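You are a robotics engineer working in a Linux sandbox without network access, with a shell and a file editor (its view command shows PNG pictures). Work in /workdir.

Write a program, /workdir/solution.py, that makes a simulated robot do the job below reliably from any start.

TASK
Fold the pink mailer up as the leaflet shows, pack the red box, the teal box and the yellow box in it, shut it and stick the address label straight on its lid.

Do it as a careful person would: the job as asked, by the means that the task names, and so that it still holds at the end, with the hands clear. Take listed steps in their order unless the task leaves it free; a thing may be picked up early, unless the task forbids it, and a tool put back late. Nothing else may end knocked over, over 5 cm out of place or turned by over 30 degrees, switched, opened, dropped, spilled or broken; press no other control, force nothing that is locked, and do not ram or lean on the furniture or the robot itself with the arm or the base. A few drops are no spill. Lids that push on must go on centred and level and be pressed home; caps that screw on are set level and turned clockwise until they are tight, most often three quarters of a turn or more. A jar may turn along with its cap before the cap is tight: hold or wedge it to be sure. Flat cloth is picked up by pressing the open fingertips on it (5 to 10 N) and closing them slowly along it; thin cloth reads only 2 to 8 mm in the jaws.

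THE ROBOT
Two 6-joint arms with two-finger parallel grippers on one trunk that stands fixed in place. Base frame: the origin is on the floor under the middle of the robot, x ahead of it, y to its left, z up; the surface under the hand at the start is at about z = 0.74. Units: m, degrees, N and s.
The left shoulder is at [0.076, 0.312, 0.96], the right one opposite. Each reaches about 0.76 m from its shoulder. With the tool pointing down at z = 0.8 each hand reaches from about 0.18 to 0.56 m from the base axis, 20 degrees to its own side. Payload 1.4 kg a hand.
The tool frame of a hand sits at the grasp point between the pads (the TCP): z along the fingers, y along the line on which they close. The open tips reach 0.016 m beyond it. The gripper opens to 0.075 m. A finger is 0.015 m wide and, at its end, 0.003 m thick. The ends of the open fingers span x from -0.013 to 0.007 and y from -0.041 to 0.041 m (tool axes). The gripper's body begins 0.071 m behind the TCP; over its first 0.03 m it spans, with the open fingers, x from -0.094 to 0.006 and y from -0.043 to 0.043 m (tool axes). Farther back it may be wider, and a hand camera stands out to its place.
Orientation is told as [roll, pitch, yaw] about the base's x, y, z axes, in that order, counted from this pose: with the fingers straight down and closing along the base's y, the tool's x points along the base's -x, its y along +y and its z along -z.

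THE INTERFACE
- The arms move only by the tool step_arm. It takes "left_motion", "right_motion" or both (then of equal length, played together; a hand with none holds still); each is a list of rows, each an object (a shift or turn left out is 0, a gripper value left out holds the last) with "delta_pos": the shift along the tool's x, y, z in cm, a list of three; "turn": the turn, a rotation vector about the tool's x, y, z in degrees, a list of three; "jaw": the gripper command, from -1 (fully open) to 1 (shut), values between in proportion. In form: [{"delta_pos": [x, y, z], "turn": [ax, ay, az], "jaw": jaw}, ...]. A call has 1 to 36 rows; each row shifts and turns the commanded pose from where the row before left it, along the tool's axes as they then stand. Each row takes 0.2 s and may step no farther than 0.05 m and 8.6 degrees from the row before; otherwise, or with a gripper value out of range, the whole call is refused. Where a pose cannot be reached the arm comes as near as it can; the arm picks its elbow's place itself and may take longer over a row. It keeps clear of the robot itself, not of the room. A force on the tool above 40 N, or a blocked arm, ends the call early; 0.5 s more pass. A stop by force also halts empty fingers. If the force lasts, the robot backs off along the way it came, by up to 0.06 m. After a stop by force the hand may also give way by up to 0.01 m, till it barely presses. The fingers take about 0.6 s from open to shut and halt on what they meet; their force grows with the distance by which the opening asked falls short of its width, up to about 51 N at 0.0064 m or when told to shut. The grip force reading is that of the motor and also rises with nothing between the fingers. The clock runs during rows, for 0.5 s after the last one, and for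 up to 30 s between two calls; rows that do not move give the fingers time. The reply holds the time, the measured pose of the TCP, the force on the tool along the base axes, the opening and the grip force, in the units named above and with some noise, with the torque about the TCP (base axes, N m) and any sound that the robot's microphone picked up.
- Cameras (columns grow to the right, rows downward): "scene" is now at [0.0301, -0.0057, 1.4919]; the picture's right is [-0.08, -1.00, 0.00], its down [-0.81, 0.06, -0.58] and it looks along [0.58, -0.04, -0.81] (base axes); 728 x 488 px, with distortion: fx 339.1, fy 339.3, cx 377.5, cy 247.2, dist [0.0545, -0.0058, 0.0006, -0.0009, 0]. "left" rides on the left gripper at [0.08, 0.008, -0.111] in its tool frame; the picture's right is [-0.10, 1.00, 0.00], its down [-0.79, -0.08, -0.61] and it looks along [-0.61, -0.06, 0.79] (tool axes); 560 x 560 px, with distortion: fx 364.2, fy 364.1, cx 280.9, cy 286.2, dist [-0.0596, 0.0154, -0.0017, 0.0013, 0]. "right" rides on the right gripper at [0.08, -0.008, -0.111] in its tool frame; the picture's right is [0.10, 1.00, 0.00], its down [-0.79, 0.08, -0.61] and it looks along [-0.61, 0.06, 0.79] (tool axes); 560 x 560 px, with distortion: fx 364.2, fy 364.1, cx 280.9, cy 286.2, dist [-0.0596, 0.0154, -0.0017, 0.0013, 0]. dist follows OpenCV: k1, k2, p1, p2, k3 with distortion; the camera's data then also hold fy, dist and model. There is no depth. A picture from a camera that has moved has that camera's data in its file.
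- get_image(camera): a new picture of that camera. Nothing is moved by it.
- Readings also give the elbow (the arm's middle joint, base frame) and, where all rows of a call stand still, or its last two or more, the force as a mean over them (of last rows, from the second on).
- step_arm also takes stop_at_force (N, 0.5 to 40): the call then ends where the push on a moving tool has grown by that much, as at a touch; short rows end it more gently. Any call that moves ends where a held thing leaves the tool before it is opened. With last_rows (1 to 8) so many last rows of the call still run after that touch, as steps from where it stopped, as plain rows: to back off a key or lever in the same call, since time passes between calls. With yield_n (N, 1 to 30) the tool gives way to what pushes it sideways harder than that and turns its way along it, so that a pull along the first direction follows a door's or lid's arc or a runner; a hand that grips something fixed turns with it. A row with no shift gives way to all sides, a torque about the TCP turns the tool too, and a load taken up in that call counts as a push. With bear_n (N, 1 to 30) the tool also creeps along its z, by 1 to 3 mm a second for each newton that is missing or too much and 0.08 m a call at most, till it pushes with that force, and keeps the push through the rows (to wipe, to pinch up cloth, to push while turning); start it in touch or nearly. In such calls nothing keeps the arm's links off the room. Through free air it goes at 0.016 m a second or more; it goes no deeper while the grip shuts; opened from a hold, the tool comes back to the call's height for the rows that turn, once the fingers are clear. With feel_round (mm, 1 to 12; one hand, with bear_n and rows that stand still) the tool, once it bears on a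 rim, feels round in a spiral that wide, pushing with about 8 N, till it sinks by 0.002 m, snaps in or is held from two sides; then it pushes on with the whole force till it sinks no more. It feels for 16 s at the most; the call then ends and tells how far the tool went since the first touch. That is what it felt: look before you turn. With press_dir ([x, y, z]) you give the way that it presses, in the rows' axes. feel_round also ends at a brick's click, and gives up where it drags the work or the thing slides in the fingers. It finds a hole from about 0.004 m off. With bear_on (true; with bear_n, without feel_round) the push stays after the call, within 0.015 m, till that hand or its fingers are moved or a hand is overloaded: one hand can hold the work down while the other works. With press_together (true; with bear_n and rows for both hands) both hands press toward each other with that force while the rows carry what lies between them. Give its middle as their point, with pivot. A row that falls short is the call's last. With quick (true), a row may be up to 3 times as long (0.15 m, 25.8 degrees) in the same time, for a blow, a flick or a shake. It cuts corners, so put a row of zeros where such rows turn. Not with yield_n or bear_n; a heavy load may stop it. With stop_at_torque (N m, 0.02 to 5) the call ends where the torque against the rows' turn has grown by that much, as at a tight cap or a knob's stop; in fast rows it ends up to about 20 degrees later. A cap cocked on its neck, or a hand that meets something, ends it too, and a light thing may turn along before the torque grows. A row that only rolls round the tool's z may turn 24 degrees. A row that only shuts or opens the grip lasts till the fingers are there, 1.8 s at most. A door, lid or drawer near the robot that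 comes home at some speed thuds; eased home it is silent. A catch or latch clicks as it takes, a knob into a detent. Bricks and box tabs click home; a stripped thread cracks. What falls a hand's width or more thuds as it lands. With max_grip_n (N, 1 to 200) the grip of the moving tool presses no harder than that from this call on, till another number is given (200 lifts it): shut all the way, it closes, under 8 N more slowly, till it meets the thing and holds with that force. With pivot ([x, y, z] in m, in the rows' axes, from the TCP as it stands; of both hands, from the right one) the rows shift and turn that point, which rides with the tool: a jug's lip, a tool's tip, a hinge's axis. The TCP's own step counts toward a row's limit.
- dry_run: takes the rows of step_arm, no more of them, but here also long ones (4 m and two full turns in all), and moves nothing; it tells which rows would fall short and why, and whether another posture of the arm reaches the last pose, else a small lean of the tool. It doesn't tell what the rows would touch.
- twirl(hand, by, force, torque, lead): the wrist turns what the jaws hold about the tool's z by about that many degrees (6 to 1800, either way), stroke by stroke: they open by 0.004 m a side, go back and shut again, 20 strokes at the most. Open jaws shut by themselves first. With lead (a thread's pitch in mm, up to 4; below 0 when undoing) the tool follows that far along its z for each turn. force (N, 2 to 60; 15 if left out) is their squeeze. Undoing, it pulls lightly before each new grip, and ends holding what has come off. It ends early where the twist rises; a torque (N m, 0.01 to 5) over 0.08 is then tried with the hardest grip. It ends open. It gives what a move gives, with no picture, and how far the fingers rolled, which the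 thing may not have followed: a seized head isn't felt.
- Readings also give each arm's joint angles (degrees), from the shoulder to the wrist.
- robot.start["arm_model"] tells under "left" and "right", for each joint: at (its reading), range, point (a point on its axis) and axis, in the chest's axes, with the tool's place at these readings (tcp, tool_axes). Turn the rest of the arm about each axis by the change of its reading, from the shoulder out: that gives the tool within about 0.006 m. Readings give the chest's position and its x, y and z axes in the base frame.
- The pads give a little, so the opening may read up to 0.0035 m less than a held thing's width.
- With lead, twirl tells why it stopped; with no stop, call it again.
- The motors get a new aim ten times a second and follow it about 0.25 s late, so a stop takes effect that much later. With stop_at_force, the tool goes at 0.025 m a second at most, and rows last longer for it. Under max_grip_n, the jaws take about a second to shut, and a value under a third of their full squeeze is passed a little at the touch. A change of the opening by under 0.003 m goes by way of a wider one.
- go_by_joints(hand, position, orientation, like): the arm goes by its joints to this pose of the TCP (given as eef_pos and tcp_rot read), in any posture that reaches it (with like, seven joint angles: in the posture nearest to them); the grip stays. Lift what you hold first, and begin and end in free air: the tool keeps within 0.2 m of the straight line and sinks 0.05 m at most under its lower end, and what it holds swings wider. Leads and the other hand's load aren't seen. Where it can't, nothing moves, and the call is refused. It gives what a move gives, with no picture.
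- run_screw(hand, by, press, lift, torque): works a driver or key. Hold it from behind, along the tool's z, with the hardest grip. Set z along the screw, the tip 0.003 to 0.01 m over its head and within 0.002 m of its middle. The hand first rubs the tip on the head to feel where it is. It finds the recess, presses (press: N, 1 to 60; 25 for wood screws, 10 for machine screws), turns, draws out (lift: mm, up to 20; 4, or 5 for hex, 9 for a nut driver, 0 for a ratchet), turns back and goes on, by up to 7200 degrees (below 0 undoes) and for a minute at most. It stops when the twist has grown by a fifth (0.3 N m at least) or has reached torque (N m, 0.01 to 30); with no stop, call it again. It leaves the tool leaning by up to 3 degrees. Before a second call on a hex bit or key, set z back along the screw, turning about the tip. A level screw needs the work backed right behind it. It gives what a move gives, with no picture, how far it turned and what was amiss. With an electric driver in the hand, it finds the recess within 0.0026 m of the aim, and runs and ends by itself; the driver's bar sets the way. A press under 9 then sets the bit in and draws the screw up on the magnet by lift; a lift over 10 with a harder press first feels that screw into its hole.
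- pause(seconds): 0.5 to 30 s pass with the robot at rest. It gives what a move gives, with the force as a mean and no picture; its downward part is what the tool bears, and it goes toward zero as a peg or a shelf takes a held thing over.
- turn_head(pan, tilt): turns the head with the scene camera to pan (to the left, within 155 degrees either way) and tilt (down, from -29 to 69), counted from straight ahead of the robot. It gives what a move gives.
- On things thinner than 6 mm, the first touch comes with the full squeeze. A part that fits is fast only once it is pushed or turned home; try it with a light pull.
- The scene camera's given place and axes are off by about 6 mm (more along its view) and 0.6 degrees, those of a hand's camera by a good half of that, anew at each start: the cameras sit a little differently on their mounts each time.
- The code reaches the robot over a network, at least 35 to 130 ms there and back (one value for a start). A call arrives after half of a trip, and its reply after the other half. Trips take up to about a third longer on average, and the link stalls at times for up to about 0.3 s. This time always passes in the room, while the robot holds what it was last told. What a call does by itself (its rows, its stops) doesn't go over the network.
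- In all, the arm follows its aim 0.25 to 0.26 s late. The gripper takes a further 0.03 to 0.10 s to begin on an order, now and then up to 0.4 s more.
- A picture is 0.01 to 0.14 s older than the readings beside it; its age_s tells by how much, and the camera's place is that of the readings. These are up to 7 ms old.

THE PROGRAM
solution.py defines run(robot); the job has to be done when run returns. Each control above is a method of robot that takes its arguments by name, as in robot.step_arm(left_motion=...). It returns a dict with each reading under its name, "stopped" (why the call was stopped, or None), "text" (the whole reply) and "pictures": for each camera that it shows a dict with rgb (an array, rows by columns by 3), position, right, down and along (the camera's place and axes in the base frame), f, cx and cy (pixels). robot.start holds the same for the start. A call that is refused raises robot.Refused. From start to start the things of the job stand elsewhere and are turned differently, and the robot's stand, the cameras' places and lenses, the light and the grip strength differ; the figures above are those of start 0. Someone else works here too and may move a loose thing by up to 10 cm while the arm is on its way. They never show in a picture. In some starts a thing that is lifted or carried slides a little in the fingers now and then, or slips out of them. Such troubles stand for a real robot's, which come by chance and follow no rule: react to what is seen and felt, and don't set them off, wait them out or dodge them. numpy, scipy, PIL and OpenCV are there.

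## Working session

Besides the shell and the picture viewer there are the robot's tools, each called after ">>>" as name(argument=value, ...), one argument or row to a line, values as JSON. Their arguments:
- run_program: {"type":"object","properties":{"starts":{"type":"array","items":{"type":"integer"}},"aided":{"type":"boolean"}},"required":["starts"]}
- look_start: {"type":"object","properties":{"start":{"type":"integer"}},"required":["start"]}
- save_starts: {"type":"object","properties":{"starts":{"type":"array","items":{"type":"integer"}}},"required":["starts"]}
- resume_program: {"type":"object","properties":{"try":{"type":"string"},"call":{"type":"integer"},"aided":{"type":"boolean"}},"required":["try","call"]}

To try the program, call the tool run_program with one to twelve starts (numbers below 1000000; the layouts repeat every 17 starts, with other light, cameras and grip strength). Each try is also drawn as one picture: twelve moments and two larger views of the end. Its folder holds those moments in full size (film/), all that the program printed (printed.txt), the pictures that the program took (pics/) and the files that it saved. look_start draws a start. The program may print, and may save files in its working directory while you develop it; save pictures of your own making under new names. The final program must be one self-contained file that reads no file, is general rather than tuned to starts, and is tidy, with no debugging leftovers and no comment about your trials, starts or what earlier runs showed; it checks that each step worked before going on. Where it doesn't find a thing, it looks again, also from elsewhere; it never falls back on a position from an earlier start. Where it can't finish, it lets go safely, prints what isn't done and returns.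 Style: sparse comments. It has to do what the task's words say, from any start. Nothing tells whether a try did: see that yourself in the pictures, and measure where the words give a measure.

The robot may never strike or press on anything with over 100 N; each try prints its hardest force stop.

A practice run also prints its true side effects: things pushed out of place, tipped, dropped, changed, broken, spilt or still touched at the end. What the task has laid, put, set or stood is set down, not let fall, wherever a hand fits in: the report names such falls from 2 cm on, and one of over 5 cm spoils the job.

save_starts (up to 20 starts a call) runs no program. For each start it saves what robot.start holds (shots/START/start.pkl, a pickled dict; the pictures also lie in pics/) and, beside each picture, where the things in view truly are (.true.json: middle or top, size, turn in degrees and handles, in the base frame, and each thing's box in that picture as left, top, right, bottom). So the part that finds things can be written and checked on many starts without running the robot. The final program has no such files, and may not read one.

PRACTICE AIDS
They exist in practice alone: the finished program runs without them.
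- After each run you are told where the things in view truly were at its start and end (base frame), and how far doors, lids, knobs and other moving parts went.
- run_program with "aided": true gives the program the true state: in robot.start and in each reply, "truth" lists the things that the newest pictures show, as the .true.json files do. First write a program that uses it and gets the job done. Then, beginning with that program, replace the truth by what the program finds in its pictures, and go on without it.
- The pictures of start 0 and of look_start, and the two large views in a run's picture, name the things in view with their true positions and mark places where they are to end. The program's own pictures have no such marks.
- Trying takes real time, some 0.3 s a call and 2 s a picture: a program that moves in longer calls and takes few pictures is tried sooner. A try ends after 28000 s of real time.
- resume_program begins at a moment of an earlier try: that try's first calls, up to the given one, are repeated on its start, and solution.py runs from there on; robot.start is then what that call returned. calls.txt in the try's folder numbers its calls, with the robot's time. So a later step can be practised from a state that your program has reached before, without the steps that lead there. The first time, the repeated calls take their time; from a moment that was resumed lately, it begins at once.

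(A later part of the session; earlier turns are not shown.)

```bash
cd /workdir && sed -n 150,186p runs/089_start0/log.txt | cut -c1-165; echo -----2; sed -n 186,204p runs/089_start2/log.txt | cut -c1-165; echo ----13;  sed -n 150,197p runs/089_start13/log.txt | cut -c1-165
```

```text
led      l c [-63 28 34] d [-1 2 1] w 1.3 F [-2 1 1] | M448,-31,9 BW76 LBE79 LFE85 RBE87 RFE77
   look 56 s [-2.8 3.7 -0.6] LBE80 LFE78 RBE91 RFE78 B78 F7 F76 LID-3 349 1 | M449,-31,9 
   ways 1 0 12.39
   look 57 l [-2.5 -2.9 0.1] LBE80 LFE78 RBE91 RFE79 B79 F7 F76 LID-3 103 0.94 | M449,-31,9 
clamp    l c [-58 55 32] d [-2 1 -1] w 1.3 F [1 -1 1] | M442,-31,9 BW75 LBE79 LFE84 RFE77
clamp    r c [33 -88 38] d [-2 -3 0] w 2.6 F [-2 1 3] | M443,-33,8 BW75 LBE79 LFE84 RBE84 RFE77
upright  r c [27 -89 32] d [-3 -2 2] w 2.6 F [-3 2 7] | M443,-33,8 BW86 LBE79 LFE84 RBE84 RFE77
off      r c [-18 -100 85] d [-3 -1 -2] w 40.3 F [1 1 -2] | M444,-33,8 LBE79 LFE84 RBE84 RFE77
   look 58 r [-1.3 0.7 -1.4] LBE80 LFE78 RBE91 RFE79 B87 F6 F76 LID-2 142 0.93 | M444,-33,8 
rolled   l c [-58 68 42] d [-2 -1 0] w 1.3 F [1 -1 1] | M441,-27,8/20 BW86 LBE79 LFE84 LOW20
side     r c [-15 -83 40] d [0 -4 -1] w 55 F [1 0 0] | M444,-26,8/1 LBE79 LFE84 LOW8 RBE84 RFE77 RIW10 ROW2 RWT124
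side     r c [-16 -81 28] d [2 -5 1] w 36.2 F [0 -2 0] | M444,-26,8/1 LBE79 LFE84 LOW8 RBE87 RFE87 RIW10 ROW7 RWT138
side     r c [-16 -84 8] d [3 -2 5] w 26.6 F [-1 -1 2] | M444,-26,9/1 LBE79 LFE84 LOW8 RBE97 RFE97 RIW9 RWT158
sq       r c [-16 -88 9] d [5 -1 10] w 14.7 F [1 2 4] | M446,-28,8/2 LBE79 LFE84 LOW7 RIW9 ROW-7 RWT158
sq       r c [-16 -88 9] d [6 -1 10] w 12.5 F [0 3 5] | M446,-29,8/2 LBE79 LFE84 LOW7 RIW9 ROW-8 RWT159
sq       r c [-16 -88 9] d [6 0 12] w 4.8 F [-1 5 5] | M447,-31,8/2 BW85 LBE79 LFE84 LOW7 RIW27 ROW-9 RWT143
sq       r c [-16 -88 9] d [6 1 12] w 8 F [0 1 2] | M447,-30,8/2 BW85 LBE78 LFE84 LOW7 RIW21 ROW-8 RWT149
off      r c [-16 -88 85] d [4 0 4] w 25 F [0 0 -1] | M447,-30,8/2 LBE78 LFE84 LOW7 RFE78 RIW10 RWT96
   look 59 s [2.2 4.2 0] LBE80 LFE78 RBE91 RFE79 RI-31 RO-1 RT-39 B86 F6 F76 LID-2 405 0.98 | M447,-29,8 LBE78 LFE84 LOW7
== roll the right wall: call 263 t 444.3 view 59 M447,-29,8 LBE78 LFE84 LOW7 
-- roll the right wall 1
   ways 1 0 11.16
   look 60 l [-3.1 -3.1 0.1] LBE80 LFE78 RBE91 RFE80 RI-31 RO-1 RT-39 B86 F6 F77 LID-2 105 0.96 | M447,-29,8 
clamp    l c [-58 55 32] d [1 -2 1] w 1.3 F [-1 0 1] | M443,-32,8 BW82 LBE78 LFE84 LOW7 RFE77
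   look 61 r [0.3 3.2 0] LBE81 LFE78 RBE91 RFE80 RI-31 RO-2 RT-39 B84 F6 F77 LID-2 93 0.66 | M443,-32,8 
   look 62 s [-0.3 0.5 -0.8] LBE80 LFE78 RBE91 RFE80 RI-32 RO1 RT-40 B84 F6 F77 LID-2 301 0.94 | M443,-32,8 
rolled   l c [-58 68 42] d [0 -2 2] w 1.3 F [0 -1 1] | M442,-27,7/20 BW82 LBE78 LFE84 LOW20 RFE77 RIW10 RWT95
side     r c [-15 -83 40] d [-4 -5 -4] w 55 F [0 -1 0] | M444,-26,7 LBE78 LFE84 LOW8 RBE87 RFE77 RIW14 RWT125
side     r c [-16 -81 28] d [0 -5 -1] w 35.8 F [-3 0 1] | M444,-26,7 LBE78 LFE84 LOW8 RBE87 RFE83 RIW14 RWT137
side     r c [-16 -84 8] d [3 0 2] w 25.9 F [-4 0 3] | M444,-26,7 BW82 LBE78 LFE84 LOW8 RBE99 RFE100 RIW16 RWT155
sq       r c [-16 -88 9] d [6 1 5] w 13.4 F [2 2 0] | M446,-27,7 BW82 LBE78 LFE84 LOW8 RBE95 RFE95 RIW42 RWT130
sq       r c [-16 -88 9] d [6 0 4] w 9.6 F [1 1 0] | M446,-27,7 BW82 LBE78 LFE84 LOW8 RIW58 RWT115
sq       r c [-16 -88 9] d [6 2 6] w 1.3 F [0 2 2] | M446,-29,7 BW82 LBE78 LFE84 LOW8 RIW61 RWT113
sq       r c [-16 -88 9] d [6 5 5] w 8.3 F [0 1 -1] | M445,-31,7/1 BW82 LBE78 LFE84 LOW8 RFE94 RIW32 ROW-2 RWT96
off      r c [-16 -88 85] d [3 2 3] w 25.3 F [1 0 0] | M445,-31,7/1 LBE78 LFE84 LOW8 RFE78 RIW32 RWT96
   look 63 s [2.7 2 -1.7] LBE80 LFE78 RBE91 RFE80 RI-25 RO-3 RT-44 B83 F7 F77 LID-2 396 0.96 | M446,-30,6 LBE78 LFE84 LOW8
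== roll the right wall: call 290 t 481.5 view 63 M446,-30,6 LBE78 LFE84 LOW8 
-----2
   look 66 l [-0.1 -1.8 0.1] LBE83 LFE78 RBE81 RFE79 B74 F3 F77 LID-6 104 0.94 | M444,-18,9 
clamp    l c [-58 55 32] d [1 0 0] w 1.3 F [-1 1 0] | M443,-21,9/1 BW72 LBE82 LFE81 LID-5 RFE82
clamp    r c [37 -93 39] d [-2 -6 -2] w 1.5 F [-1 0 0] | M445,-24,7/1 BW71 LBE82 LFE81 RBE83 RFE82
upright  r c [27 -89 32] d [-2 -9 -1] w 1.6 F [-1 3 5] | M445,-24,7/1 BW86 LBE82 LFE81 RBE82 RFE82
off      r c [-18 -100 85] d [4 1 1] w 39.7 F [2 1 -1] | M446,-23,7/1 LBE82 LFE81 RBE79 RFE82
   look 67 r [3.3 -5.7 -1.7] LBE82 LFE78 RBE81 RFE79 B83 F2 F78 LID-7 206 0.96 | M446,-23,8/1 
rolled   l c [-58 68 42] d [1 1 1] w 1.3 F [1 0 0] | M447,-17,8/18 BW81 LBE82 LFE81 LOW18 RFE82
side     r c [-15 -83 40] d [2 2 3] w 54.9 F [-1 0 2] | M451,-21,8/1 LBE82 LFE81 LOW6 RBE96 RIW63 RWT54
side     r c [-16 -81 28] d [0 5 2] w 36 F [-3 -1 1] | M451,-21,8/1 LBE82 LFE81 LOW6 RWT54
side     r c [-16 -84 8] d [4 5 5] w 23 F [-3 0 3] | M451,-21,8/1 BW79 LBE82 LFE81 LOW6 RIW112 RWT50
   >> ['stopped in row 3 (right hand): the held thing left the tool; the commanded pose is now the measured one']
sq       r c [-12 -82 12] d [0 0 0] w 16.8 F [-1 0 2] | M451,-22,8/1 LBE82 LFE81 LOW6 RIW117 RWT51
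sq       r c [-16 -88 9] d [5 3 3] w 8.8 F [1 1 0] | M451,-21,8/1 LBE82 LFE81 LOW6 RIW121 RWT56
sq       r c [-16 -88 9] d [4 2 3] w 5.4 F [0 2 1] | M451,-21,8/1 LBE82 LFE81 LOW6 RIW123 RWT57
sq       r c [-16 -88 9] d [5 1 3] w 8.3 F [1 0 0] | M451,-22,8/1 LBE82 LFE81 LOW6 RIW124 RWT53
off      r c [-16 -88 85] d [-4 -1 -2] w 25.2 F [0 0 0] | M451,-24,8/1 LBE82 LFE81 LOW6 RBE81 RFE86 RIW72 ROW53 RWT32
   look 68 s [4.1 3.1 -0.2] LBE82 LFE78 RBE81 RFE79 RI49 RO45 RT50 B82 F3 F78 LID-7 375 0.99 | M451,-24,8 LBE82 LFE81 LOW6
== roll the right wall: call 308 t 511.1 view 68 M451,-24,8 LBE82 LFE81 LOW6 
-- roll the right wall 1
----13
upright  r c [27 -89 32] d [1 -5 2] w 1.4 F [-2 1 5] | M456,-168,-2/2 BW86 LBE86 LFE78 RBE83 RFE76 ROW2
off      r c [-18 -100 85] d [-1 2 0] w 40.3 F [1 0 0] | M456,-168,-2/2 LBE86 LFE78 RBE83 RFE76 ROW2
   look 57 r [4 -4.4 -1.8] LBE88 LFE79 RBE87 RFE78 B86 F2 F74 LID-17 212 0.85 | M456,-168,-1/2 
rolled   l c [-58 68 42] d [3 2 2] w 1.2 F [1 -1 1] | M460,-163,-2/17 BW85 LBE86 LFE78 LOW14 LWT2 RFE76
side     r c [-15 -83 40] d [4 4 2] w 55.2 F [0 0 2] | M462,-166,-1/2 LBE86 LFE78 LOW3 RIW33 RWT86
side     r c [-16 -81 28] d [3 5 1] w 35.8 F [1 0 2] | M462,-166,-1/2 BW84 LBE86 LFE78 LOW3 RIW58
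side     r c [-16 -84 8] d [2 4 1] w 25.9 F [1 0 1] | M461,-167,-1/2 LBE86 LFE78 LOW3 RIW78
sq       r c [-16 -88 9] d [2 5 0] w 13 F [1 2 1] | M461,-168,-1/2 LBE86 LFE78 LOW3 RIW98 RWT77
sq       r c [-16 -88 9] d [2 2 0] w 7.9 F [0 1 0] | M461,-167,-1/2 LBE86 LFE78 LOW3 RIW104 RWT76
sq       r c [-16 -88 9] d [2 2 0] w 5.5 F [2 1 0] | M461,-168,-1/2 LBE86 LFE78 LOW3 RIW105 RWT75
sq       r c [-16 -88 9] d [2 2 0] w 7.2 F [1 0 -1] | M461,-168,-1/2 LBE86 LFE78 LOW3 RIW103 RWT77
off      r c [-16 -88 85] d [1 1 0] w 25.2 F [0 0 -1] | M461,-168,-1/2 LBE86 LFE78 LOW3 RIW102 RWT77
   look 58 s [5 3.8 -0.4] LBE88 LFE79 RBE87 RFE91 RI90 RO92 RT90 B85 F2 F77 LID-18 371 0.98 | M462,-168,-2 RIW102 RWT77
== roll the right wall: call 256 t 428.3 view 58 M462,-168,-2 RIW102 RWT77 
-- lock the right wall 
   ways 5 0 41.86
   look 59 r [4.2 -1.3 0.5] LBE88 LFE79 B86 F2 LID-19 63 0.9 | M462,-168,-2 
   >> ['heard: click, click']
top      r c [0 -87 63] d [-5 -1 -2] w 0 F [0 1 14] | M462,-168,-2 BW84 FW86 LID-16
   clicks 2
   look 60 s [-4.5 1.1 -0.6] LBE88 LFE79 B86 F2 LID-18 400 0.99 | M462,-168,-2 
== lock the right wall: call 263 t 439.2 view 60 M462,-168,-2 FW86 
-- roll the left wall 
goal [440 -140 -30] -11.63 12.14 12
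carry right 1 (-58, -45, 32, (90, 0, 0)) 25
   look 61 r [0.8 1 0.8] LBE88 LFE79 B85 F2 LID-18 135 0.85 | M462,-168,-2 
clamp    r c [-58 -45 32] d [2 0 2] w 1.2 F [-1 -1 1] | M462,-166,-1/1 BW84 LBE86 LFE78 LID-16
led      r c [-105 6 34] d [3 1 0] w 1.2 F [2 1 0] | M432,-148,-30/1 BW84 LBE86 LFE78 LID-16
   look 62 s [1.5 -0.5 -0.3] LBE88 LFE79 B86 F2 LID-18 478 0.95 | M432,-148,-30 
   ways 0 5 9.18
   look 63 r [1.6 2.5 0.1] LBE88 LFE79 B86 F2 LID-17 121 0.78 | M432,-148,-30 
clamp    r c [-58 -55 32] d [2 2 0] w 1.4 F [-1 -1 1] | M433,-148,-30 BW84 LFE78 LID-16
!! room left 0 None
   look 64 l [19.3 -14.2 -0.7] LBE88 LFE79 B89 F1 LID-16 129 0.52 | M433,-148,-30 
   look 65 s [-0.8 1.3 -1.2] LBE95 LFE79 B85 F1 LID-18 212 0.88 | M433,-148,-30 
rolled   r c [-58 -68 42] d [2 0 0] w 1.4 F [2 1 -1] | M429,-153,-31/19 BW84 LFE78 LOW2
side     l c [-15 83 40] d [2 -5 18] w 55 F [1 -1 4] | M434,-150,-32/1 LBE108 LIW12 LOW75
side     l c [-16 81 28] d [3 -11 29] w 36.2 F [0 0 8] | M434,-150,-32/1 LBE131 LIW17 LWT84
side     l c [-16 84 8] d [7 -12 48] w 28.6 F [-7 3 12] | M435,-152,-32/1 LBE132 LFE114 LIW57 LWT51
sq       l c [-16 88 9] d [9 -13 49] w 21.1 F [-1 2 8] | M436,-153,-33 LBE118 LFE119 LIW121 LWT-10
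sq       l c [-16 88 9] d [9 -12 49] w 19.7 F [-3 1 9] | M436,-153,-33 LBE116 LFE117 LIW123 LWT-10
sq       l c [-16 88 9] d [9 -12 49] w 18.7 F [-2 2 8] | M436,-153,-33 LBE115 LFE115 LIW124 LWT-10
sq       l c [-16 88 9] d [9 -12 49] w 18 F [-4 2 9] | M436,-153,-33 LBE113 LFE114 LIW125 LWT-10
off      l c [-16 88 85] d [-1 -2 17] w 24.7 F [-3 0 -1] | M434,-149,-32 LFE86 LIW72 LOW50 LWT16
   look 66 s [1.3 -5.2 -1] LBE88 LFE79 LI40 LO43 LT52 B89 F1 LID-15 513 0.99 | M434,-149,-32 
== roll the left wall: call 298 t 489.2 view 66 M434,-149,-32  
-- roll the left wall 1
goal [425 -140 -30] -3.85 11.71 12
```

```bash
cd /workdir && sed -n 168,209p runs/089_start7/log.txt | cut -c1-150; echo -----6; sed -n 138,172p runs/089_start6/log.txt | cut -c1-150
```

```text
   look 57 s [3.5 2 0.5] LBE74 LFE78 RBE-7 RFE-0 B67 F2 F76 LID-13 327 0.98 | M445,-163,-29 
   ways 1 3 12.04
   look 58 l [-2.9 -3.6 0.1] LBE74 LFE78 RBE-7 RFE-0 B68 F2 F75 LID-13 58 0.95 | M445,-163,-29 
clamp    l c [-58 22 41] d [0 0 2] w 1.4 F [-2 1 0] | M441,-163,-30/1 BW64 LBE77 LFE84 LID-9
   look 59 r [2.9 4.7 -0.9] LBE75 LFE78 RBE-3 RFE-0 B66 F2 F75 LID-13 86 0.8 | M442,-163,-30/1 
ear      r c [38 -54 7] d [6 1 4] w 0 F [-1 -1 -1] | M442,-163,-30/1 BW68 LBE77 LFE84 RBE169
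back     r c [15 -150 85] d [2 -1 1] w 0 F [0 1 -2] | M442,-163,-30/1 LBE77 LFE84 RBE86
ear      r c [-35 -57 34] d [1 1 1] w 0 F [0 -1 1] | M444,-161,-29/1 BW65 LBE77 LFE84 RBE85 RFE155
back     r c [-28 -125 100] d [2 0 1] w 0 F [0 1 0] | M443,-162,-29/1 BW65 LBE77 LFE84 RBE85 RFE79
   look 60 s [-2.1 0.3 0.5] LBE75 LFE78 RBE88 RFE78 B67 F2 F75 LID-13 348 0.97 | M443,-162,-29 FW74 RBE85 RFE79
== fold the right ears in: call 266 t 433.8 view 60 M443,-162,-29 FW74 RBE85 RFE79 
-- roll the right wall 
goal [380 -200 -10] 2.92 13.23 12
carry right 1 (-58, -45, 32, (90, 0, 0)) 25
   look 61 r [0.8 0.8 0.2] LBE76 LFE79 RBE88 RFE78 B67 F2 F75 LID-12 121 0.98 | M443,-162,-29 
clamp    r c [-58 -45 32] d [4 1 1] w 1.1 F [0 -1 1] | M448,-158,-29/1 BW64 LBE77 LFE84 RBE85 RFE79
led      r c [-72 -131 34] d [4 -1 0] w 1.1 F [0 1 0] | M384,-204,-9/2 BW64 LBE77 LFE84 RBE85 RFE79
   look 62 s [1.6 1.1 0.3] LBE77 LFE79 RBE88 RFE78 B66 F2 F76 LID-12 330 0.94 | M384,-204,-9 
   ways 1 0 12.45
   look 63 l [-1.2 -1.9 -0.1] LBE77 LFE79 RBE88 RFE78 B66 F2 F75 LID-11 123 0.93 | M384,-204,-9 
clamp    l c [-58 55 32] d [0 -2 2] w 1.4 F [-2 1 2] | M379,-206,-10 BW63 LBE77 LFE83 RBE85 RFE78
clamp    r c [42 -90 42] d [0 -6 0] w 1.8 F [-1 1 6] | M380,-208,-12 BW62 LBE77 LFE83 RBE82 RFE78
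upright  r c [27 -89 32] d [-1 -7 2] w 1.8 F [-4 2 10] | M381,-209,-12/1 BW86 LBE77 LFE83 RBE82 RFE78
off      r c [-18 -100 85] d [5 0 3] w 40 F [2 0 0] | M382,-208,-11/1 LBE77 LFE83 RBE82 RFE78
   look 64 r [0.9 -2.9 -1.2] LBE76 LFE79 RBE88 RFE78 B76 F1 F74 LID-14 185 0.89 | M382,-208,-11/1 
rolled   l c [-58 68 42] d [1 -2 3] w 1.4 F [1 -1 1] | M382,-203,-12/19 BW72 LBE77 LFE83 LOW19
side     r c [-15 -83 40] d [3 3 5] w 55.4 F [-1 -1 4] | M385,-204,-11 LBE77 LFE83 LOW7 RIW87 RWT30
   >> ['stopped in row 2 (right hand): the held thing left the tool; the commanded pose is now the measured one']
side     r c [-9 -67 40] d [0 0 0] w 37.8 F [-1 1 4] | M385,-204,-11 BW70 LBE77 LFE83 LOW7 RIW105 RWT20
side     r c [-16 -84 8] d [6 12 24] w 27.4 F [-9 -2 32] | M386,-203,-11 BW71 LBE77 LFE83 LOW7 RFE95 RIW114 RWT25
sq       r c [-16 -88 9] d [9 9 26] w 15.8 F [-6 0 22] | M386,-203,-11 LBE77 LFE83 LOW7 RFE94 RIW122 RWT35
   >> ['stopped in row 3 (right hand): the held thing left the tool; the commanded pose is now the measured one']
sq       r c [-7 -80 34] d [0 0 0] w 11.2 F [-1 0 0] | M385,-204,-11 LBE77 LFE83 LOW7 RIW124 RWT44
sq       r c [-16 -88 9] d [8 4 21] w 6.5 F [-8 1 28] | M385,-204,-11 LBE77 LFE83 LOW7 RIW129 RWT48
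sq       r c [-16 -88 9] d [12 6 14] w 8.3 F [-4 0 18] | M386,-204,-11 BW72 LBE77 LFE83 LOW7 RIW128 RWT47
off      r c [-16 -88 85] d [2 -3 -6] w 26.6 F [2 1 -5] | M373,-233,-13/18 LBE77 LFE84 LOW17 RIW116 RWT33
   look 65 s [-133.2 -228.1 -29.3] LBE90 LFE79 RBE88 RFE78 RI42 RO55 RT42 B76 F1 F74 LID-14 39 0.17 | M213,-417,-19/27 BW74 FW81 LFE83 LID-9 RIW116 RW
   look 66 s [-120.4 -241.7 -24.9] LBE90 LFE79 RBE81 RFE78 RI42 RO55 RT42 B76 F1 F74 LID-14 50 0.21 | M217,-412,-21/26 BW75 FW80 LBE77 LFE83 LID-9 RIW
TROUBLE the mailer is out of sight or out of shape M217,-412,-21/26 BW75 FW80 LBE77 LFE83 LID-9 RIW124 RWT35
   look 67 s [-174.5 -190 8.1] LBE76 LFE79 RBE130 RFE78 RI90 RO68 RT89 B72 F0 F74 LID-17 83 0.26 | M203,-389,-13/52 BW75 FW76 LFE83 LID-6 RBE86 RFE79 
   look 68 s [-176.3 -185.5 6.3] LBE76 LFE79 RBE123 RFE78 RI90 RO64 RT89 B71 F0 F74 LID-17 76 0.24 | M203,-389,-13/52 BW75 FW76 LFE83 LID-6 RBE86 RFE7
-----6
back     r c [176 40 140] d [1 -1 -6] w 0 F [-1 1 -1] | M458,-72,-89 BW90 FW69 LBE-29 LID-11
   look 50 s [-0.5 0.1 0.5] LBE-12 LFE1 RBE-29 RFE-2 B91 F-0 F69 LID-12 286 1 | M458,-72,-89 LID-11 RBE-29
== fold the back wall: call 217 t 357.3 view 50 M458,-72,-89 LID-11 RBE-29 
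-- fold the left ears in 
goal [380 -160 0] -99 6.91 12
carry right 1 (-58, -45, 32, (90, 0, 0)) 25
   look 51 r [3.7 0.2 -0.2] LBE-12 LFE0 RBE-28 RFE-2 B91 F-0 F69 LID-11 91 0.98 | M458,-72,-89 
clamp    r c [-58 -45 32] d [1 -1 -2] w 1 F [-2 1 0] | M458,-72,-89 BW86 LID-12 RBE-29
led      r c [135 -137 34] d [-1 -5 -2] w 1 F [-1 1 0] | M377,-161,1/2 BW84 LID-12 RBE-24
   look 52 s [-7.4 1.3 0] LBE-32 LFE-0 RBE-26 RFE-2 B85 F-0 F75 LID-14 368 1 | M377,-161,0 
   ways 0 9 6.91
   look 53 r [-0.8 -0.3 0.2] LBE-32 LFE-0 RBE-25 RFE-1 B84 F-0 F75 LID-15 90 0.94 | M377,-161,0 
clamp    r c [-58 -55 32] d [2 2 1] w 1 F [-1 0 0] | M378,-160,1 BW83 LID-12 RBE-24
   look 54 l [-7.2 11.2 -0.2] LBE-29 LFE-0 RBE-25 RFE-1 B83 F-0 F75 LID-14 69 0.53 | M378,-160,1 
   look 55 s [3.4 1.8 0] LBE-30 LFE-0 RBE-24 RFE-1 B84 F-0 F74 LID-14 255 0.96 | M378,-160,1 
ear      l c [38 54 7] d [4 -4 4] w 0 F [0 0 0] | M378,-160,1 BW83 LID-12
back     l c [15 150 85] d [3 -3 4] w 0 F [1 0 -1] | M378,-159,1 
ear      l c [-35 57 34] d [-1 0 2] w 0 F [-1 2 0] | M380,-160,0 BW83 LFE158 RBE-24
back     l c [-28 125 100] d [0 0 1] w 0 F [-1 0 -1] | M379,-160,0 LFE80
   look 56 s [0.4 -0.2 -0.5] LBE-3 LFE78 RBE-25 RFE-1 B84 F0 F73 LID-14 353 0.99 | M379,-160,0 FW73 RBE-24
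== fold the left ears in: call 242 t 411.1 view 56 M379,-160,0 FW73 RBE-24 
-- fold the left ears in 1
goal [365 -180 0] 6.91 8.26 12
carry right -1 (-58, -45, 32, (-90, 0, 0)) 25
   look 57 r [0.1 1.6 -0.1] LBE0 LFE78 RBE-25 RFE-1 B84 F0 F75 LID-15 75 0.89 | M379,-160,0 
clamp    r c [-58 45 32] d [3 -1 1] w 1.4 F [-1 0 0] | M381,-158,1 BW81 LFE80 LID-12
led      r c [-69 20 34] d [1 -2 0] w 1.4 F [2 2 0] | M369,-184,1 BW81 LFE80 LID-12
   look 58 s [-0.5 -2.1 0.2] LBE-6 LFE78 RBE-29 RFE-1 B83 F1 F74 LID-15 356 0.98 | M369,-184,1 
   ways 0 9 8.26
   look 59 r [-0.8 0.2 0.2] LBE-6 LFE78 RBE-27 RFE-0 B82 F1 F75 LID-16 90 0.93 | M369,-184,1 
clamp    r c [-58 -55 32] d [2 2 0] w 1 F [-1 -1 0] | M370,-184,1 BW83 LFE80 LID-12 RBE-28
   look 60 l [-4.1 8.1 -0.2] LBE1 LFE78 RBE-27 RFE-0 B83 F1 F75 LID-13 87 0.73 | M370,-184,1 
ear      l c [38 54 7] d [5 -3 1] w 0 F [-1 2 1] | M370,-184,1 BW83
back     l c [15 150 85] d [3 -3 1] w 0 F [1 -1 -1] | M370,-183,1 LFE80
ear      l c [-35 57 34] d [-1 0 0] w 0 F [-1 4 0] | M370,-183,1 BW83 LFE164
```

```bash
cd /workdir && sed -n 48,76p runs/089_start8/log.txt | cut -c1-140; echo ...; sed -n 112,154p runs/089_start8/log.txt | cut -c1-140 | grep -v "^swing"; echo -----15; sed -n 78,146p runs/089_start15/log.txt | cut -c1-140 | grep -vE "^(swing|squeeze|rolled)"
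```

```text
goal [410 -40 -70] -99 15.54 12
carry right -1 (-58, -45, 32, (-90, 0, 15)) 25
   look 33 r [-6.4 2.4 -0.2] LFE-0 RFE1 F69 79 0.81 | M429,-170,39 
clamp    r c [-58 45 32] d [5 0 2] w 1.4 F [-1 -1 1] | M433,-170,40/1 FW87
led      r c [125 139 34] d [0 -5 2] w 1.4 F [-3 -1 -1] | M407,-58,-69 
   look 34 s [-2.9 -7.5 1] LFE-1 RFE0 F72 245 0.8 | M407,-59,-69 
   ways 2 5 13.68
   ways 2 0 40.6
   look 35 r [0.1 0.4 0.1] LFE-1 RFE0 F72 72 0.99 | M407,-59,-69 
squeeze  r c [249 -35 -1] d [0 0 -3] w 69.4 F [2 1 20] | M407,-59,-69 
squeeze  r c [249 -35 -1] d [2 0 -3] w 64.4 F [3 -1 20] | M407,-59,-69 
rolled   r c [219 -35 0] d [1 0 -2] w 62.2 F [1 -1 14] | M407,-59,-69 TF15
rolled   r c [219 -35 0] d [1 1 -2] w 58.2 F [3 2 15] | M407,-58,-69 TF30
rolled   r c [219 -35 0] d [-1 2 -8] w 45.4 F [2 2 14] | M407,-58,-69 TF10
   look 36 s [-0.3 0.7 -0.3] LFE0 RFE-5 F11 F64 261 0.89 | M407,-58,-69 FW66 TF10
== raise the tuck flap: call 115 t 187.5 view 36 M407,-58,-69 FW66 TF10 
-- fold the front wall 1
goal [455 -60 -60] 7.42 17.25 12
carry right 1 (-58, -45, 32, (90, 0, 0)) 25
   look 37 r [3.6 0.6 0.2] LFE1 RFE-3 F11 F66 88 0.94 | M407,-58,-69 
clamp    r c [-58 -45 32] d [2 2 2] w 1.3 F [-1 1 2] | M411,-56,-69 
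led      r c [-21 -17 34] d [0 1 0] w 1.3 F [0 -2 0] | M453,-68,-59 
   look 38 s [-0.7 2.4 0.9] LFE-11 RFE-9 F10 F72 277 0.65 | M454,-69,-59 
   look 39 s [-0.9 2.3 0.9] LFE-6 RFE-9 F10 F72 283 0.66 | M454,-69,-59 
TROUBLE the mailer is out of sight or out of shape M454,-69,-59 FW67
   look 40 s [-0.7 2.2 0.9] LFE-11 RFE-9 F10 F72 264 0.63 | M454,-69,-59 
   look 41 s [-0.9 2.4 0.9] LFE-6 RFE-9 F10 F72 280 0.65 | M454,-69,-59 
-- raise the tuck flap 1
goal [410 -40 -70] -58.68 15.54 12
...
press    l c [-12 -55 0] d [-3 -3 -1] w 0 F [-2 2 11] | M418,-55,-67 FW54 RFE-5 TF21
scoop    r c [222 -40 97] d [5 4 -3] w 36 F [2 3 -1] | M418,-55,-67 BW13 FW54 LID12 RFE-5 TF34
clamp    r c [232 -40 91] d [3 2 0] w 1.1 F [0 -2 0] | M418,-55,-67 BW14 FW54 LID14 RFE-4 TF37
off      r c [177 -40 228] d [2 1 1] w 30.1 F [-1 -1 -1] | M420,-58,-68 BW36 FW52
   look 55 s [5.7 -11.9 1.9] LBE6 LFE-34 RBE-0 RFE-8 B35 F-0 F73 LID4 206 0.91 | M420,-58,-68 BW36 FW52
behind   r c [245 -42 10] d [0 0 0] w 0 F [-1 -3 1] | M420,-58,-68 BW36 FW52
up       r c [74 -40 44] d [3 3 0] w 0 F [2 3 -1] | M420,-58,-68 BW74 FW52 LID4
bear     r c [20 -40 32] d [-3 2 2] w 0 F [2 -2 6] | M420,-58,-68 BW137 FW52 LID-11 RLW-2 TF-3
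gone     l c [-152 -55 110] d [2 1 1] w 0 F [1 0 0] | M420,-53,-70 BW137 FW52 LID-4
over     r c [11 -40 16] d [2 3 8] w 0 F [1 0 11] | M420,-53,-70 BW145 FW52 LBE-5 LID-3 RBE-5
over     r c [9 -40 12] d [2 3 11] w 0 F [1 -1 12] | M420,-53,-70 BW148 FW52 LBE-11 LID-3 RBE-11
over     r c [9 -40 12] d [1 3 9] w 0 F [1 -1 15] | M420,-53,-70 BW150 FW52 LBE-17 LID-3 RBE-17
over     r c [9 -40 12] d [1 3 8] w 0 F [-1 -1 13] | M420,-53,-70 BW151 FW52 LBE-22 LID-3 RBE-22
over     r c [9 -40 12] d [0 3 6] w 0 F [0 -1 15] | M420,-53,-70 BW153 FW52 LBE-27 LID-3 RBE-27
over     r c [9 -40 12] d [0 3 4] w 0 F [-1 -2 17] | M420,-53,-70 BW155 FW52 LBE-32 LID-3 RBE-32
over     r c [9 -40 12] d [0 3 3] w 0 F [0 0 17] | M420,-53,-70 BW157 FW52 LBE-38 LID-3 RBE-38
back     r c [176 -40 140] d [2 1 1] w 0 F [0 -1 -1] | M420,-52,-70 BW89 FW52 LID-2 RBE-16
   look 56 s [-0.3 5.8 -2] LBE-16 LFE-34 RBE-18 RFE-22 B90 F-0 F73 LID-4 209 0.7 | M420,-52,-70 FW52 RBE-16
   look 57 s [-0.2 5.9 -2] LBE-16 LFE-40 RBE-18 RFE-23 B90 F-0 F73 LID-4 208 0.69 | M420,-52,-70 FW52 RBE-16
TROUBLE the mailer is out of sight or out of shape M420,-52,-70 FW52 RBE-16
   look 58 s [-0.2 5.8 -2] LBE-16 LFE-40 RBE-18 RFE-23 B90 F-0 F73 LID-4 207 0.69 | M420,-52,-70 FW52 RBE-16
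   look 59 s [-0.2 5.9 -2] LBE-16 LFE-40 RBE-18 RFE-22 B90 F-0 F73 LID-4 206 0.69 | M420,-52,-70 FW52 RBE-16
-- fold the back wall 1
goal [410 -40 -70] 7.98 15.54 12
carry right 1 (-58, -45, 32, (90, 0, 0)) 25
   look 60 r [0 0 0] LBE6 LFE-34 RBE-0 RFE-8 B35 F-0 F73 LID4 0 0 | M440,27,-91/3 
   look 61 s [14.5 104.5 -15.1] LBE6 LFE-27 RBE49 RFE-15 B35 F-0 F72 LID4 39 0.2 | M440,27,-91/3 
clamp    r c [-58 -45 32] d [-10 0 6] w 0 F [-3 1 5] | M450,9,-85/3 BW142 FW54 LID-2 RBE-8 ROW3
TROUBLE the fingers missed the card M450,9,-85/3 BW142 FW54 LID-2 RBE-8 ROW3
   look 62 s [17.1 115.3 -19.6] LBE2 LFE-34 RBE-20 RFE14 B83 F5 F74 LID-5 104 0.4 | M441,27,-92 FW54 RBE-12
   look 63 s [16.6 112.8 -19.6] LBE2 LFE-34 RBE-31 RFE13 B82 F3 F72 LID-3 104 0.38 | M441,27,-92 FW54 RBE-12
-- fold the back wall 2
goal [425 -20 -80] 7.98 14.83 12
carry left 1 (-58, -45, 32, (90, 0, -10)) 25
   look 64 l [36.6 15.7 -1.5] LBE6 LFE-34 RBE-0 RFE-8 B35 F-0 F73 LID4 20 0.13 | M442,26,-91 
   look 65 s [5 204.9 25.6] LBE6 LFE-34 RBE-14 RFE12 B35 F-0 F72 LID4 30 0.23 | M442,26,-91 
clamp    l c [-58 -45 32] d [-3 -2 -3] w 0 F [-2 0 0] | M442,25,-91 BW73 FW54 LID-3 RBE-12
TROUBLE the fingers missed the card M442,25,-91 BW73 FW54 LID-3 RBE-12
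   look 66 s [22.8 85.5 -23.8] LBE-16 LFE-6 RBE-18 RFE-10 B73 F1 F68 LID-5 206 0.71 | M442,25,-91 FW54 RBE-12
-----15
== raise the tuck flap: call 135 t 208.2 view 39 M422,-58,-70 FW73 RFE-4 TF23 
-- fold the back wall 
   ways 2 5 15.24
   look 40 r [6.9 1.7 -0.4] LFE17 RFE-5 F23 F71 95 0.64 | M422,-58,-70 
   look 41 s [-0.5 0.1 0.1] LFE17 RFE-5 F21 F71 229 0.97 | M422,-58,-70 
press    l c [-12 -55 0] d [-1 0 0] w 0 F [-1 -1 13] | M426,-83,-74 FW51 RFE-5 TF23
scoop    r c [222 -40 97] d [0 -2 -3] w 35.9 F [0 1 -1] | M426,-83,-74 FW51 LFE-4 RFE-4 TF12
clamp    r c [232 -40 91] d [1 -1 -3] w 0 F [-1 -1 1] | M426,-83,-74 FW51 RFE-4 TF12
TROUBLE the fingers missed the card M426,-83,-74 FW51 RFE-4 TF12
   look 42 s [3 -20.7 -3.3] LBE6 LFE24 RBE0 RFE-6 B1 F9 F56 LID-0 277 0.97 | M426,-80,-73 FW57 RFE-5 TF12
-- fold the front wall 1
   ways 9 30 15.15
   look 43 l [1.6 -4.7 0.1] LBE2 LFE24 RBE0 RFE-6 B-1 F9 F56 LID1 120 0.71 | M426,-80,-73 
press    r c [32 55 0] d [2 0 -2] w 0 F [-1 0 12] | M426,-80,-73 FW57 LFE-4 RFE-5
back     l c [-106 -55 90] d [1 3 0] w 0 F [1 1 -1] | M426,-80,-73 FW80 LFE-8 RFE-8
   look 44 s [-1.1 4.7 0] LBE3 LFE-7 RBE6 RFE2 B1 F9 F91 LID1 319 0.88 | M426,-80,-73 TF12
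== fold the front wall: call 165 t 265.4 view 44 M426,-80,-73 TF12 
-- raise the tuck flap 2
   ways 2 5 12.6
   ways 2 0 29.4
   look 45 r [4 0.4 0] LBE3 LFE-7 RBE6 RFE2 B0 F11 F91 LID1 82 0.96 | M426,-80,-73 
   look 46 s [-4.7 1.2 0] LBE3 LFE-8 RBE-0 RFE3 B1 F17 F91 LID0 311 0.86 | M425,-78,-73 TF22
== raise the tuck flap: call 177 t 286.7 view 46 M425,-78,-73 TF22 
-- fold the back wall 1
   ways 2 5 12.63
   look 47 r [6.2 -2.3 -0.4] LBE3 LFE-9 RBE1 RFE3 B2 F21 F91 LID-1 116 0.81 | M425,-78,-73 
press    l c [-12 -55 0] d [-12 -1 0] w 0 F [-4 0 16] | M431,-88,-74 FW57 RFE-6 TF22
scoop    r c [222 -40 97] d [6 4 -2] w 36.1 F [1 2 0] | M431,-88,-74 BW14 FW57 LID11 RFE-6 TF30
clamp    r c [232 -40 91] d [3 4 1] w 1.2 F [-1 -1 0] | M432,-88,-74 BW14 FW57 LID12 RFE-6 TF39
off      r c [177 -40 228] d [4 4 0] w 30.1 F [-2 -2 -1] | M435,-91,-73 BW37 FW58 LFE-5 RFE-6 TF4
   look 48 s [3.7 -11.1 0.3] LBE3 LFE-37 RBE1 RFE3 B36 F3 F90 LID3 221 0.98 | M435,-91,-73 BW37 FW58 LFE-5 RFE-6 TF4
behind   r c [248 -36 13] d [0 0 0] w 0 F [1 0 0] | M435,-91,-73 BW37 FW57 RFE-6 TF4
up       r c [74 -40 44] d [3 0 -2] w 0 F [0 2 0] | M435,-91,-73 BW75 FW57 LID3 RFE-6 TF4
bear     r c [21 -40 32] d [-3 -1 0] w 0 F [3 -1 6] | M435,-91,-73 BW138 FW57 LID-13 RFE-6 RLW-3
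gone     l c [-152 -55 110] d [3 2 0] w 0 F [2 0 -1] | M435,-83,-77 BW133 FW63 LID-3 RFE-7
over     r c [11 -40 16] d [2 0 5] w 0 F [0 0 8] | M435,-83,-77 BW144 FW63 LID-2 RBE-5 RFE-7
over     r c [9 -40 12] d [3 0 8] w 0 F [1 -1 11] | M435,-83,-77 BW147 FW63 LID-2 RBE-10 RFE-7
over     r c [9 -40 12] d [2 -1 6] w 0 F [0 1 14] | M435,-83,-77 BW150 FW63 LID-2 RBE-16 RFE-7
over     r c [9 -40 12] d [1 -1 5] w 0 F [1 -1 14] | M435,-83,-77 BW151 FW63 LID-3 RBE-21 RFE-7
over     r c [9 -40 12] d [1 -1 3] w 0 F [0 -1 15] | M435,-83,-77 BW153 FW63 LID-5 RBE-26 RFE-7
over     r c [9 -40 12] d [1 -1 2] w 0 F [0 -2 16] | M435,-83,-77 BW154 FW63 LID-7 RBE-30 RFE-7
back     r c [176 -40 140] d [3 0 -1] w 0 F [0 -1 -1] | M435,-82,-77 BW87 FW63 LID-3 RBE-11 RFE-7
   look 49 s [0.4 8.2 -3.4] LBE-11 LFE-29 RBE-3 RFE-53 B86 F-0 F90 LID-1 226 0.69 | M435,-82,-77 LID-3 RBE-11 RFE-7
   look 50 s [0.3 8.2 -3.4] LBE-11 LFE-30 RBE-4 RFE-54 B86 F-0 F90 LID-1 219 0.67 | M435,-82,-77 LID-3 RBE-11 RFE-7
TROUBLE the mailer is out of sight or out of shape M435,-82,-77 LID-3 RBE-11 RFE-7
   look 51 s [0.7 8.2 -3.4] LBE-11 LFE-30 RBE3 RFE-53 B87 F0 F90 LID-2 217 0.66 | M435,-82,-77 LID-3 RBE-11 RFE-7
   look 52 s [0.3 8.2 -3.5] LBE-10 LFE-29 RBE-1 RFE-53 B86 F-0 F90 LID-1 217 0.66 | M435,-82,-77 LID-3 RBE-11 RFE-7
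-- fold the back wall 2
goal [410 -60 -70] 4.2 15.09 12
carry right -1 (-58, -45, 32, (-90, 0, 30)) 25
   look 53 r [0 0 0] LBE3 LFE-37 RBE1 RFE3 B36 F3 F90 LID3 0 0 | M501,56,-107 
   look 54 s [64.2 205.5 -15.9] LBE3 LFE-22 RBE15 RFE9 B36 F3 F90 LID3 70 0.34 | M501,56,-107 
clamp    r c [-58 45 32] d [1 -1 -1] w 0 F [0 -1 0] | M501,56,-107 BW98 FW63 LBE-11 RBE-11 RFE-7 TF3
TROUBLE the fingers missed the card M501,56,-107 BW98 FW63 LBE-11 RBE-11 RFE-7 TF3
   look 55 s [76 203 -23.5] LBE2 LFE-51 RBE-32 RFE23 B66 F7 F90 LID-2 108 0.36 | M501,57,-107 FW63 RBE-11 RFE-7 TF3
   look 56 s [77.2 195.3 -27.3] LBE2 LFE-23 RBE-33 RFE23 B65 F9 F89 LID2 108 0.4 | M501,57,-107 FW63 RBE-11 RFE-7 TF3
```

```bash
cd /workdir && cat show.py | head -40; python3 show.py 089_start6 2 3 56o 56 && for s in 0 2 7 13; do echo "-- $s"; grep -nE "^(over|back|ear|led|clamp|upright|rolled|==)" runs/089_start$s/log.txt | grep -oE "^[0-9]+:(over|back|ear|led|clamp|upright|rolled|== [a-z ]*)|BW[0-9]+|LID-?[0-9]+" | tr '\n' ' ' | sed -E 's/[0-9]+:(rolled|over|back|led|clamp|ear|== [a-z ]*) ([0-9]+:)/\2/g; s/[0-9]+://g' | cut -c1-900; echo; done
```

```text
exec(open('/workdir/tv.py').read())
# show.py run cols scale n...   (scene views are cropped about the mailer); n with 'o' draws the model
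a=sys.argv; ims=[]
for n in a[4:]:
    v=load(a[1],int(n.rstrip('ot'))); im=draw(v,tstate(v) if n[-1]=='t' else v.state) if n[-1] in 'ot' else v.rgb[:,:,::-1].copy()
    if v.cam=='scene':
        c=v.project(np.array([v.state['x'],v.state['y'],0.8])).astype(int); x=int(np.clip(c[0]-140,0,448)); y=int(np.clip(c[1]-160,0,208)); im=cv2.resize(im[y:y+280,x:x+280],(560,560),interpolation=cv2.INTER_CUBIC)
    cv2.putText(im,n+' '+v.cam,(4,22),0,0.8,(0,255,255),2); ims.append(im)
sheet(ims,int(a[2]),float(a[3]))
-- 0
== calibrate the left arm rolled rolled rolled rolled back clamp rolled rolled clamp rolled rolled clamp BW12 LID12 over BW144 over BW147 over BW150 over BW151 over BW153 over BW155 over BW156 back BW89 clamp BW85 led BW84 clamp BW81 ear BW84 ear BW79 == fold the left ears in clamp BW78 led BW78 clamp BW77 ear BW76 ear BW76 back BW76 clamp BW76 led BW76 clamp BW75 clamp BW75 upright BW86 rolled BW86 clamp BW82 rolled BW82 clamp BW80 led BW80 clamp BW80 clamp BW80 upright BW87 rolled BW86 clamp BW83 rolled BW83 clamp BW82 rolled BW82 clamp BW81 clamp BW81 upright rolled BW87 == roll the right wall 

-- 2
== calibrate the left arm rolled rolled rolled rolled rolled rolled rolled rolled back clamp rolled rolled clamp rolled rolled clamp clamp BW12 LID11 over BW145 LID-5 over BW147 LID-5 over BW150 LID-5 over BW151 LID-5 back BW82 LID-4 == fold the back wall LID-4 clamp BW78 LID-5 led BW78 LID-5 clamp BW76 LID-5 led BW75 LID-5 clamp BW74 LID-5 ear BW76 ear BW74 == fold the left ears in clamp BW74 LID-5 led BW74 LID-5 clamp BW73 LID-5 ear BW77 ear BW74 back BW74 clamp BW72 LID-5 led BW73 LID-5 clamp BW72 LID-5 clamp BW71 upright BW86 rolled BW81 clamp BW77 LID-5 clamp BW77 LID-5 led BW77 LID-5 clamp BW75 LID-5 upright rolled BW77 clamp BW75 LID-4 clamp BW73 upright rolled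 BW80 clamp BW76 LID-5 clamp BW73 upright rolled BW81 clamp BW74 LID-5 clamp BW73 upright rolled BW80 == roll the right wall 

-- 7
== calibrate the left arm rolled rolled rolled rolled rolled rolled rolled rolled rolled rolled back clamp rolled rolled rolled rolled rolled rolled clamp BW12 LID12 over BW142 LID-8 over BW144 LID-8 back BW72 LID-8 == fold the back wall LID-8 clamp BW69 LID-8 led BW66 LID-8 clamp BW65 LID-9 ear BW70 ear BW66 == fold the left ears in clamp BW65 LID-9 led BW65 clamp BW64 LID-9 ear BW68 ear BW65 back BW65 clamp BW64 led BW64 clamp BW63 clamp BW62 upright BW86 rolled BW72 

-- 13
== calibrate the left arm rolled rolled rolled rolled back clamp clamp rolled rolled rolled rolled clamp BW12 LID12 over BW146 LID-15 over BW150 LID-15 over BW152 LID-15 over BW154 LID-15 over BW156 LID-15 over BW158 LID-15 over BW163 LID-15 back BW90 LID-14 == fold the back wall BW90 LID-14 clamp BW85 LID-14 led BW85 LID-14 clamp BW83 LID-15 ear BW82 ear BW82 == fold the left ears in clamp BW83 LID-15 led BW83 LID-15 clamp BW82 LID-15 ear BW82 ear BW76 back BW76 clamp BW76 LID-16 led BW77 LID-16 clamp BW76 LID-16 clamp BW74 upright BW86 rolled BW85 == lock the right wall clamp BW84 LID-16 led BW84 LID-16 clamp BW84 LID-16 rolled BW84 clamp BW89 LID-15 led BW89 LID-15 clamp BW89 LID-15 rolled BW89 clamp BW89 LID-15 rolled BW89 clamp BW89 LID-15 rolled BW89 clamp BW89 LID-15 rolled BW89 clamp BW88 LID-15 rolled BW88 == roll the left wall 
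```

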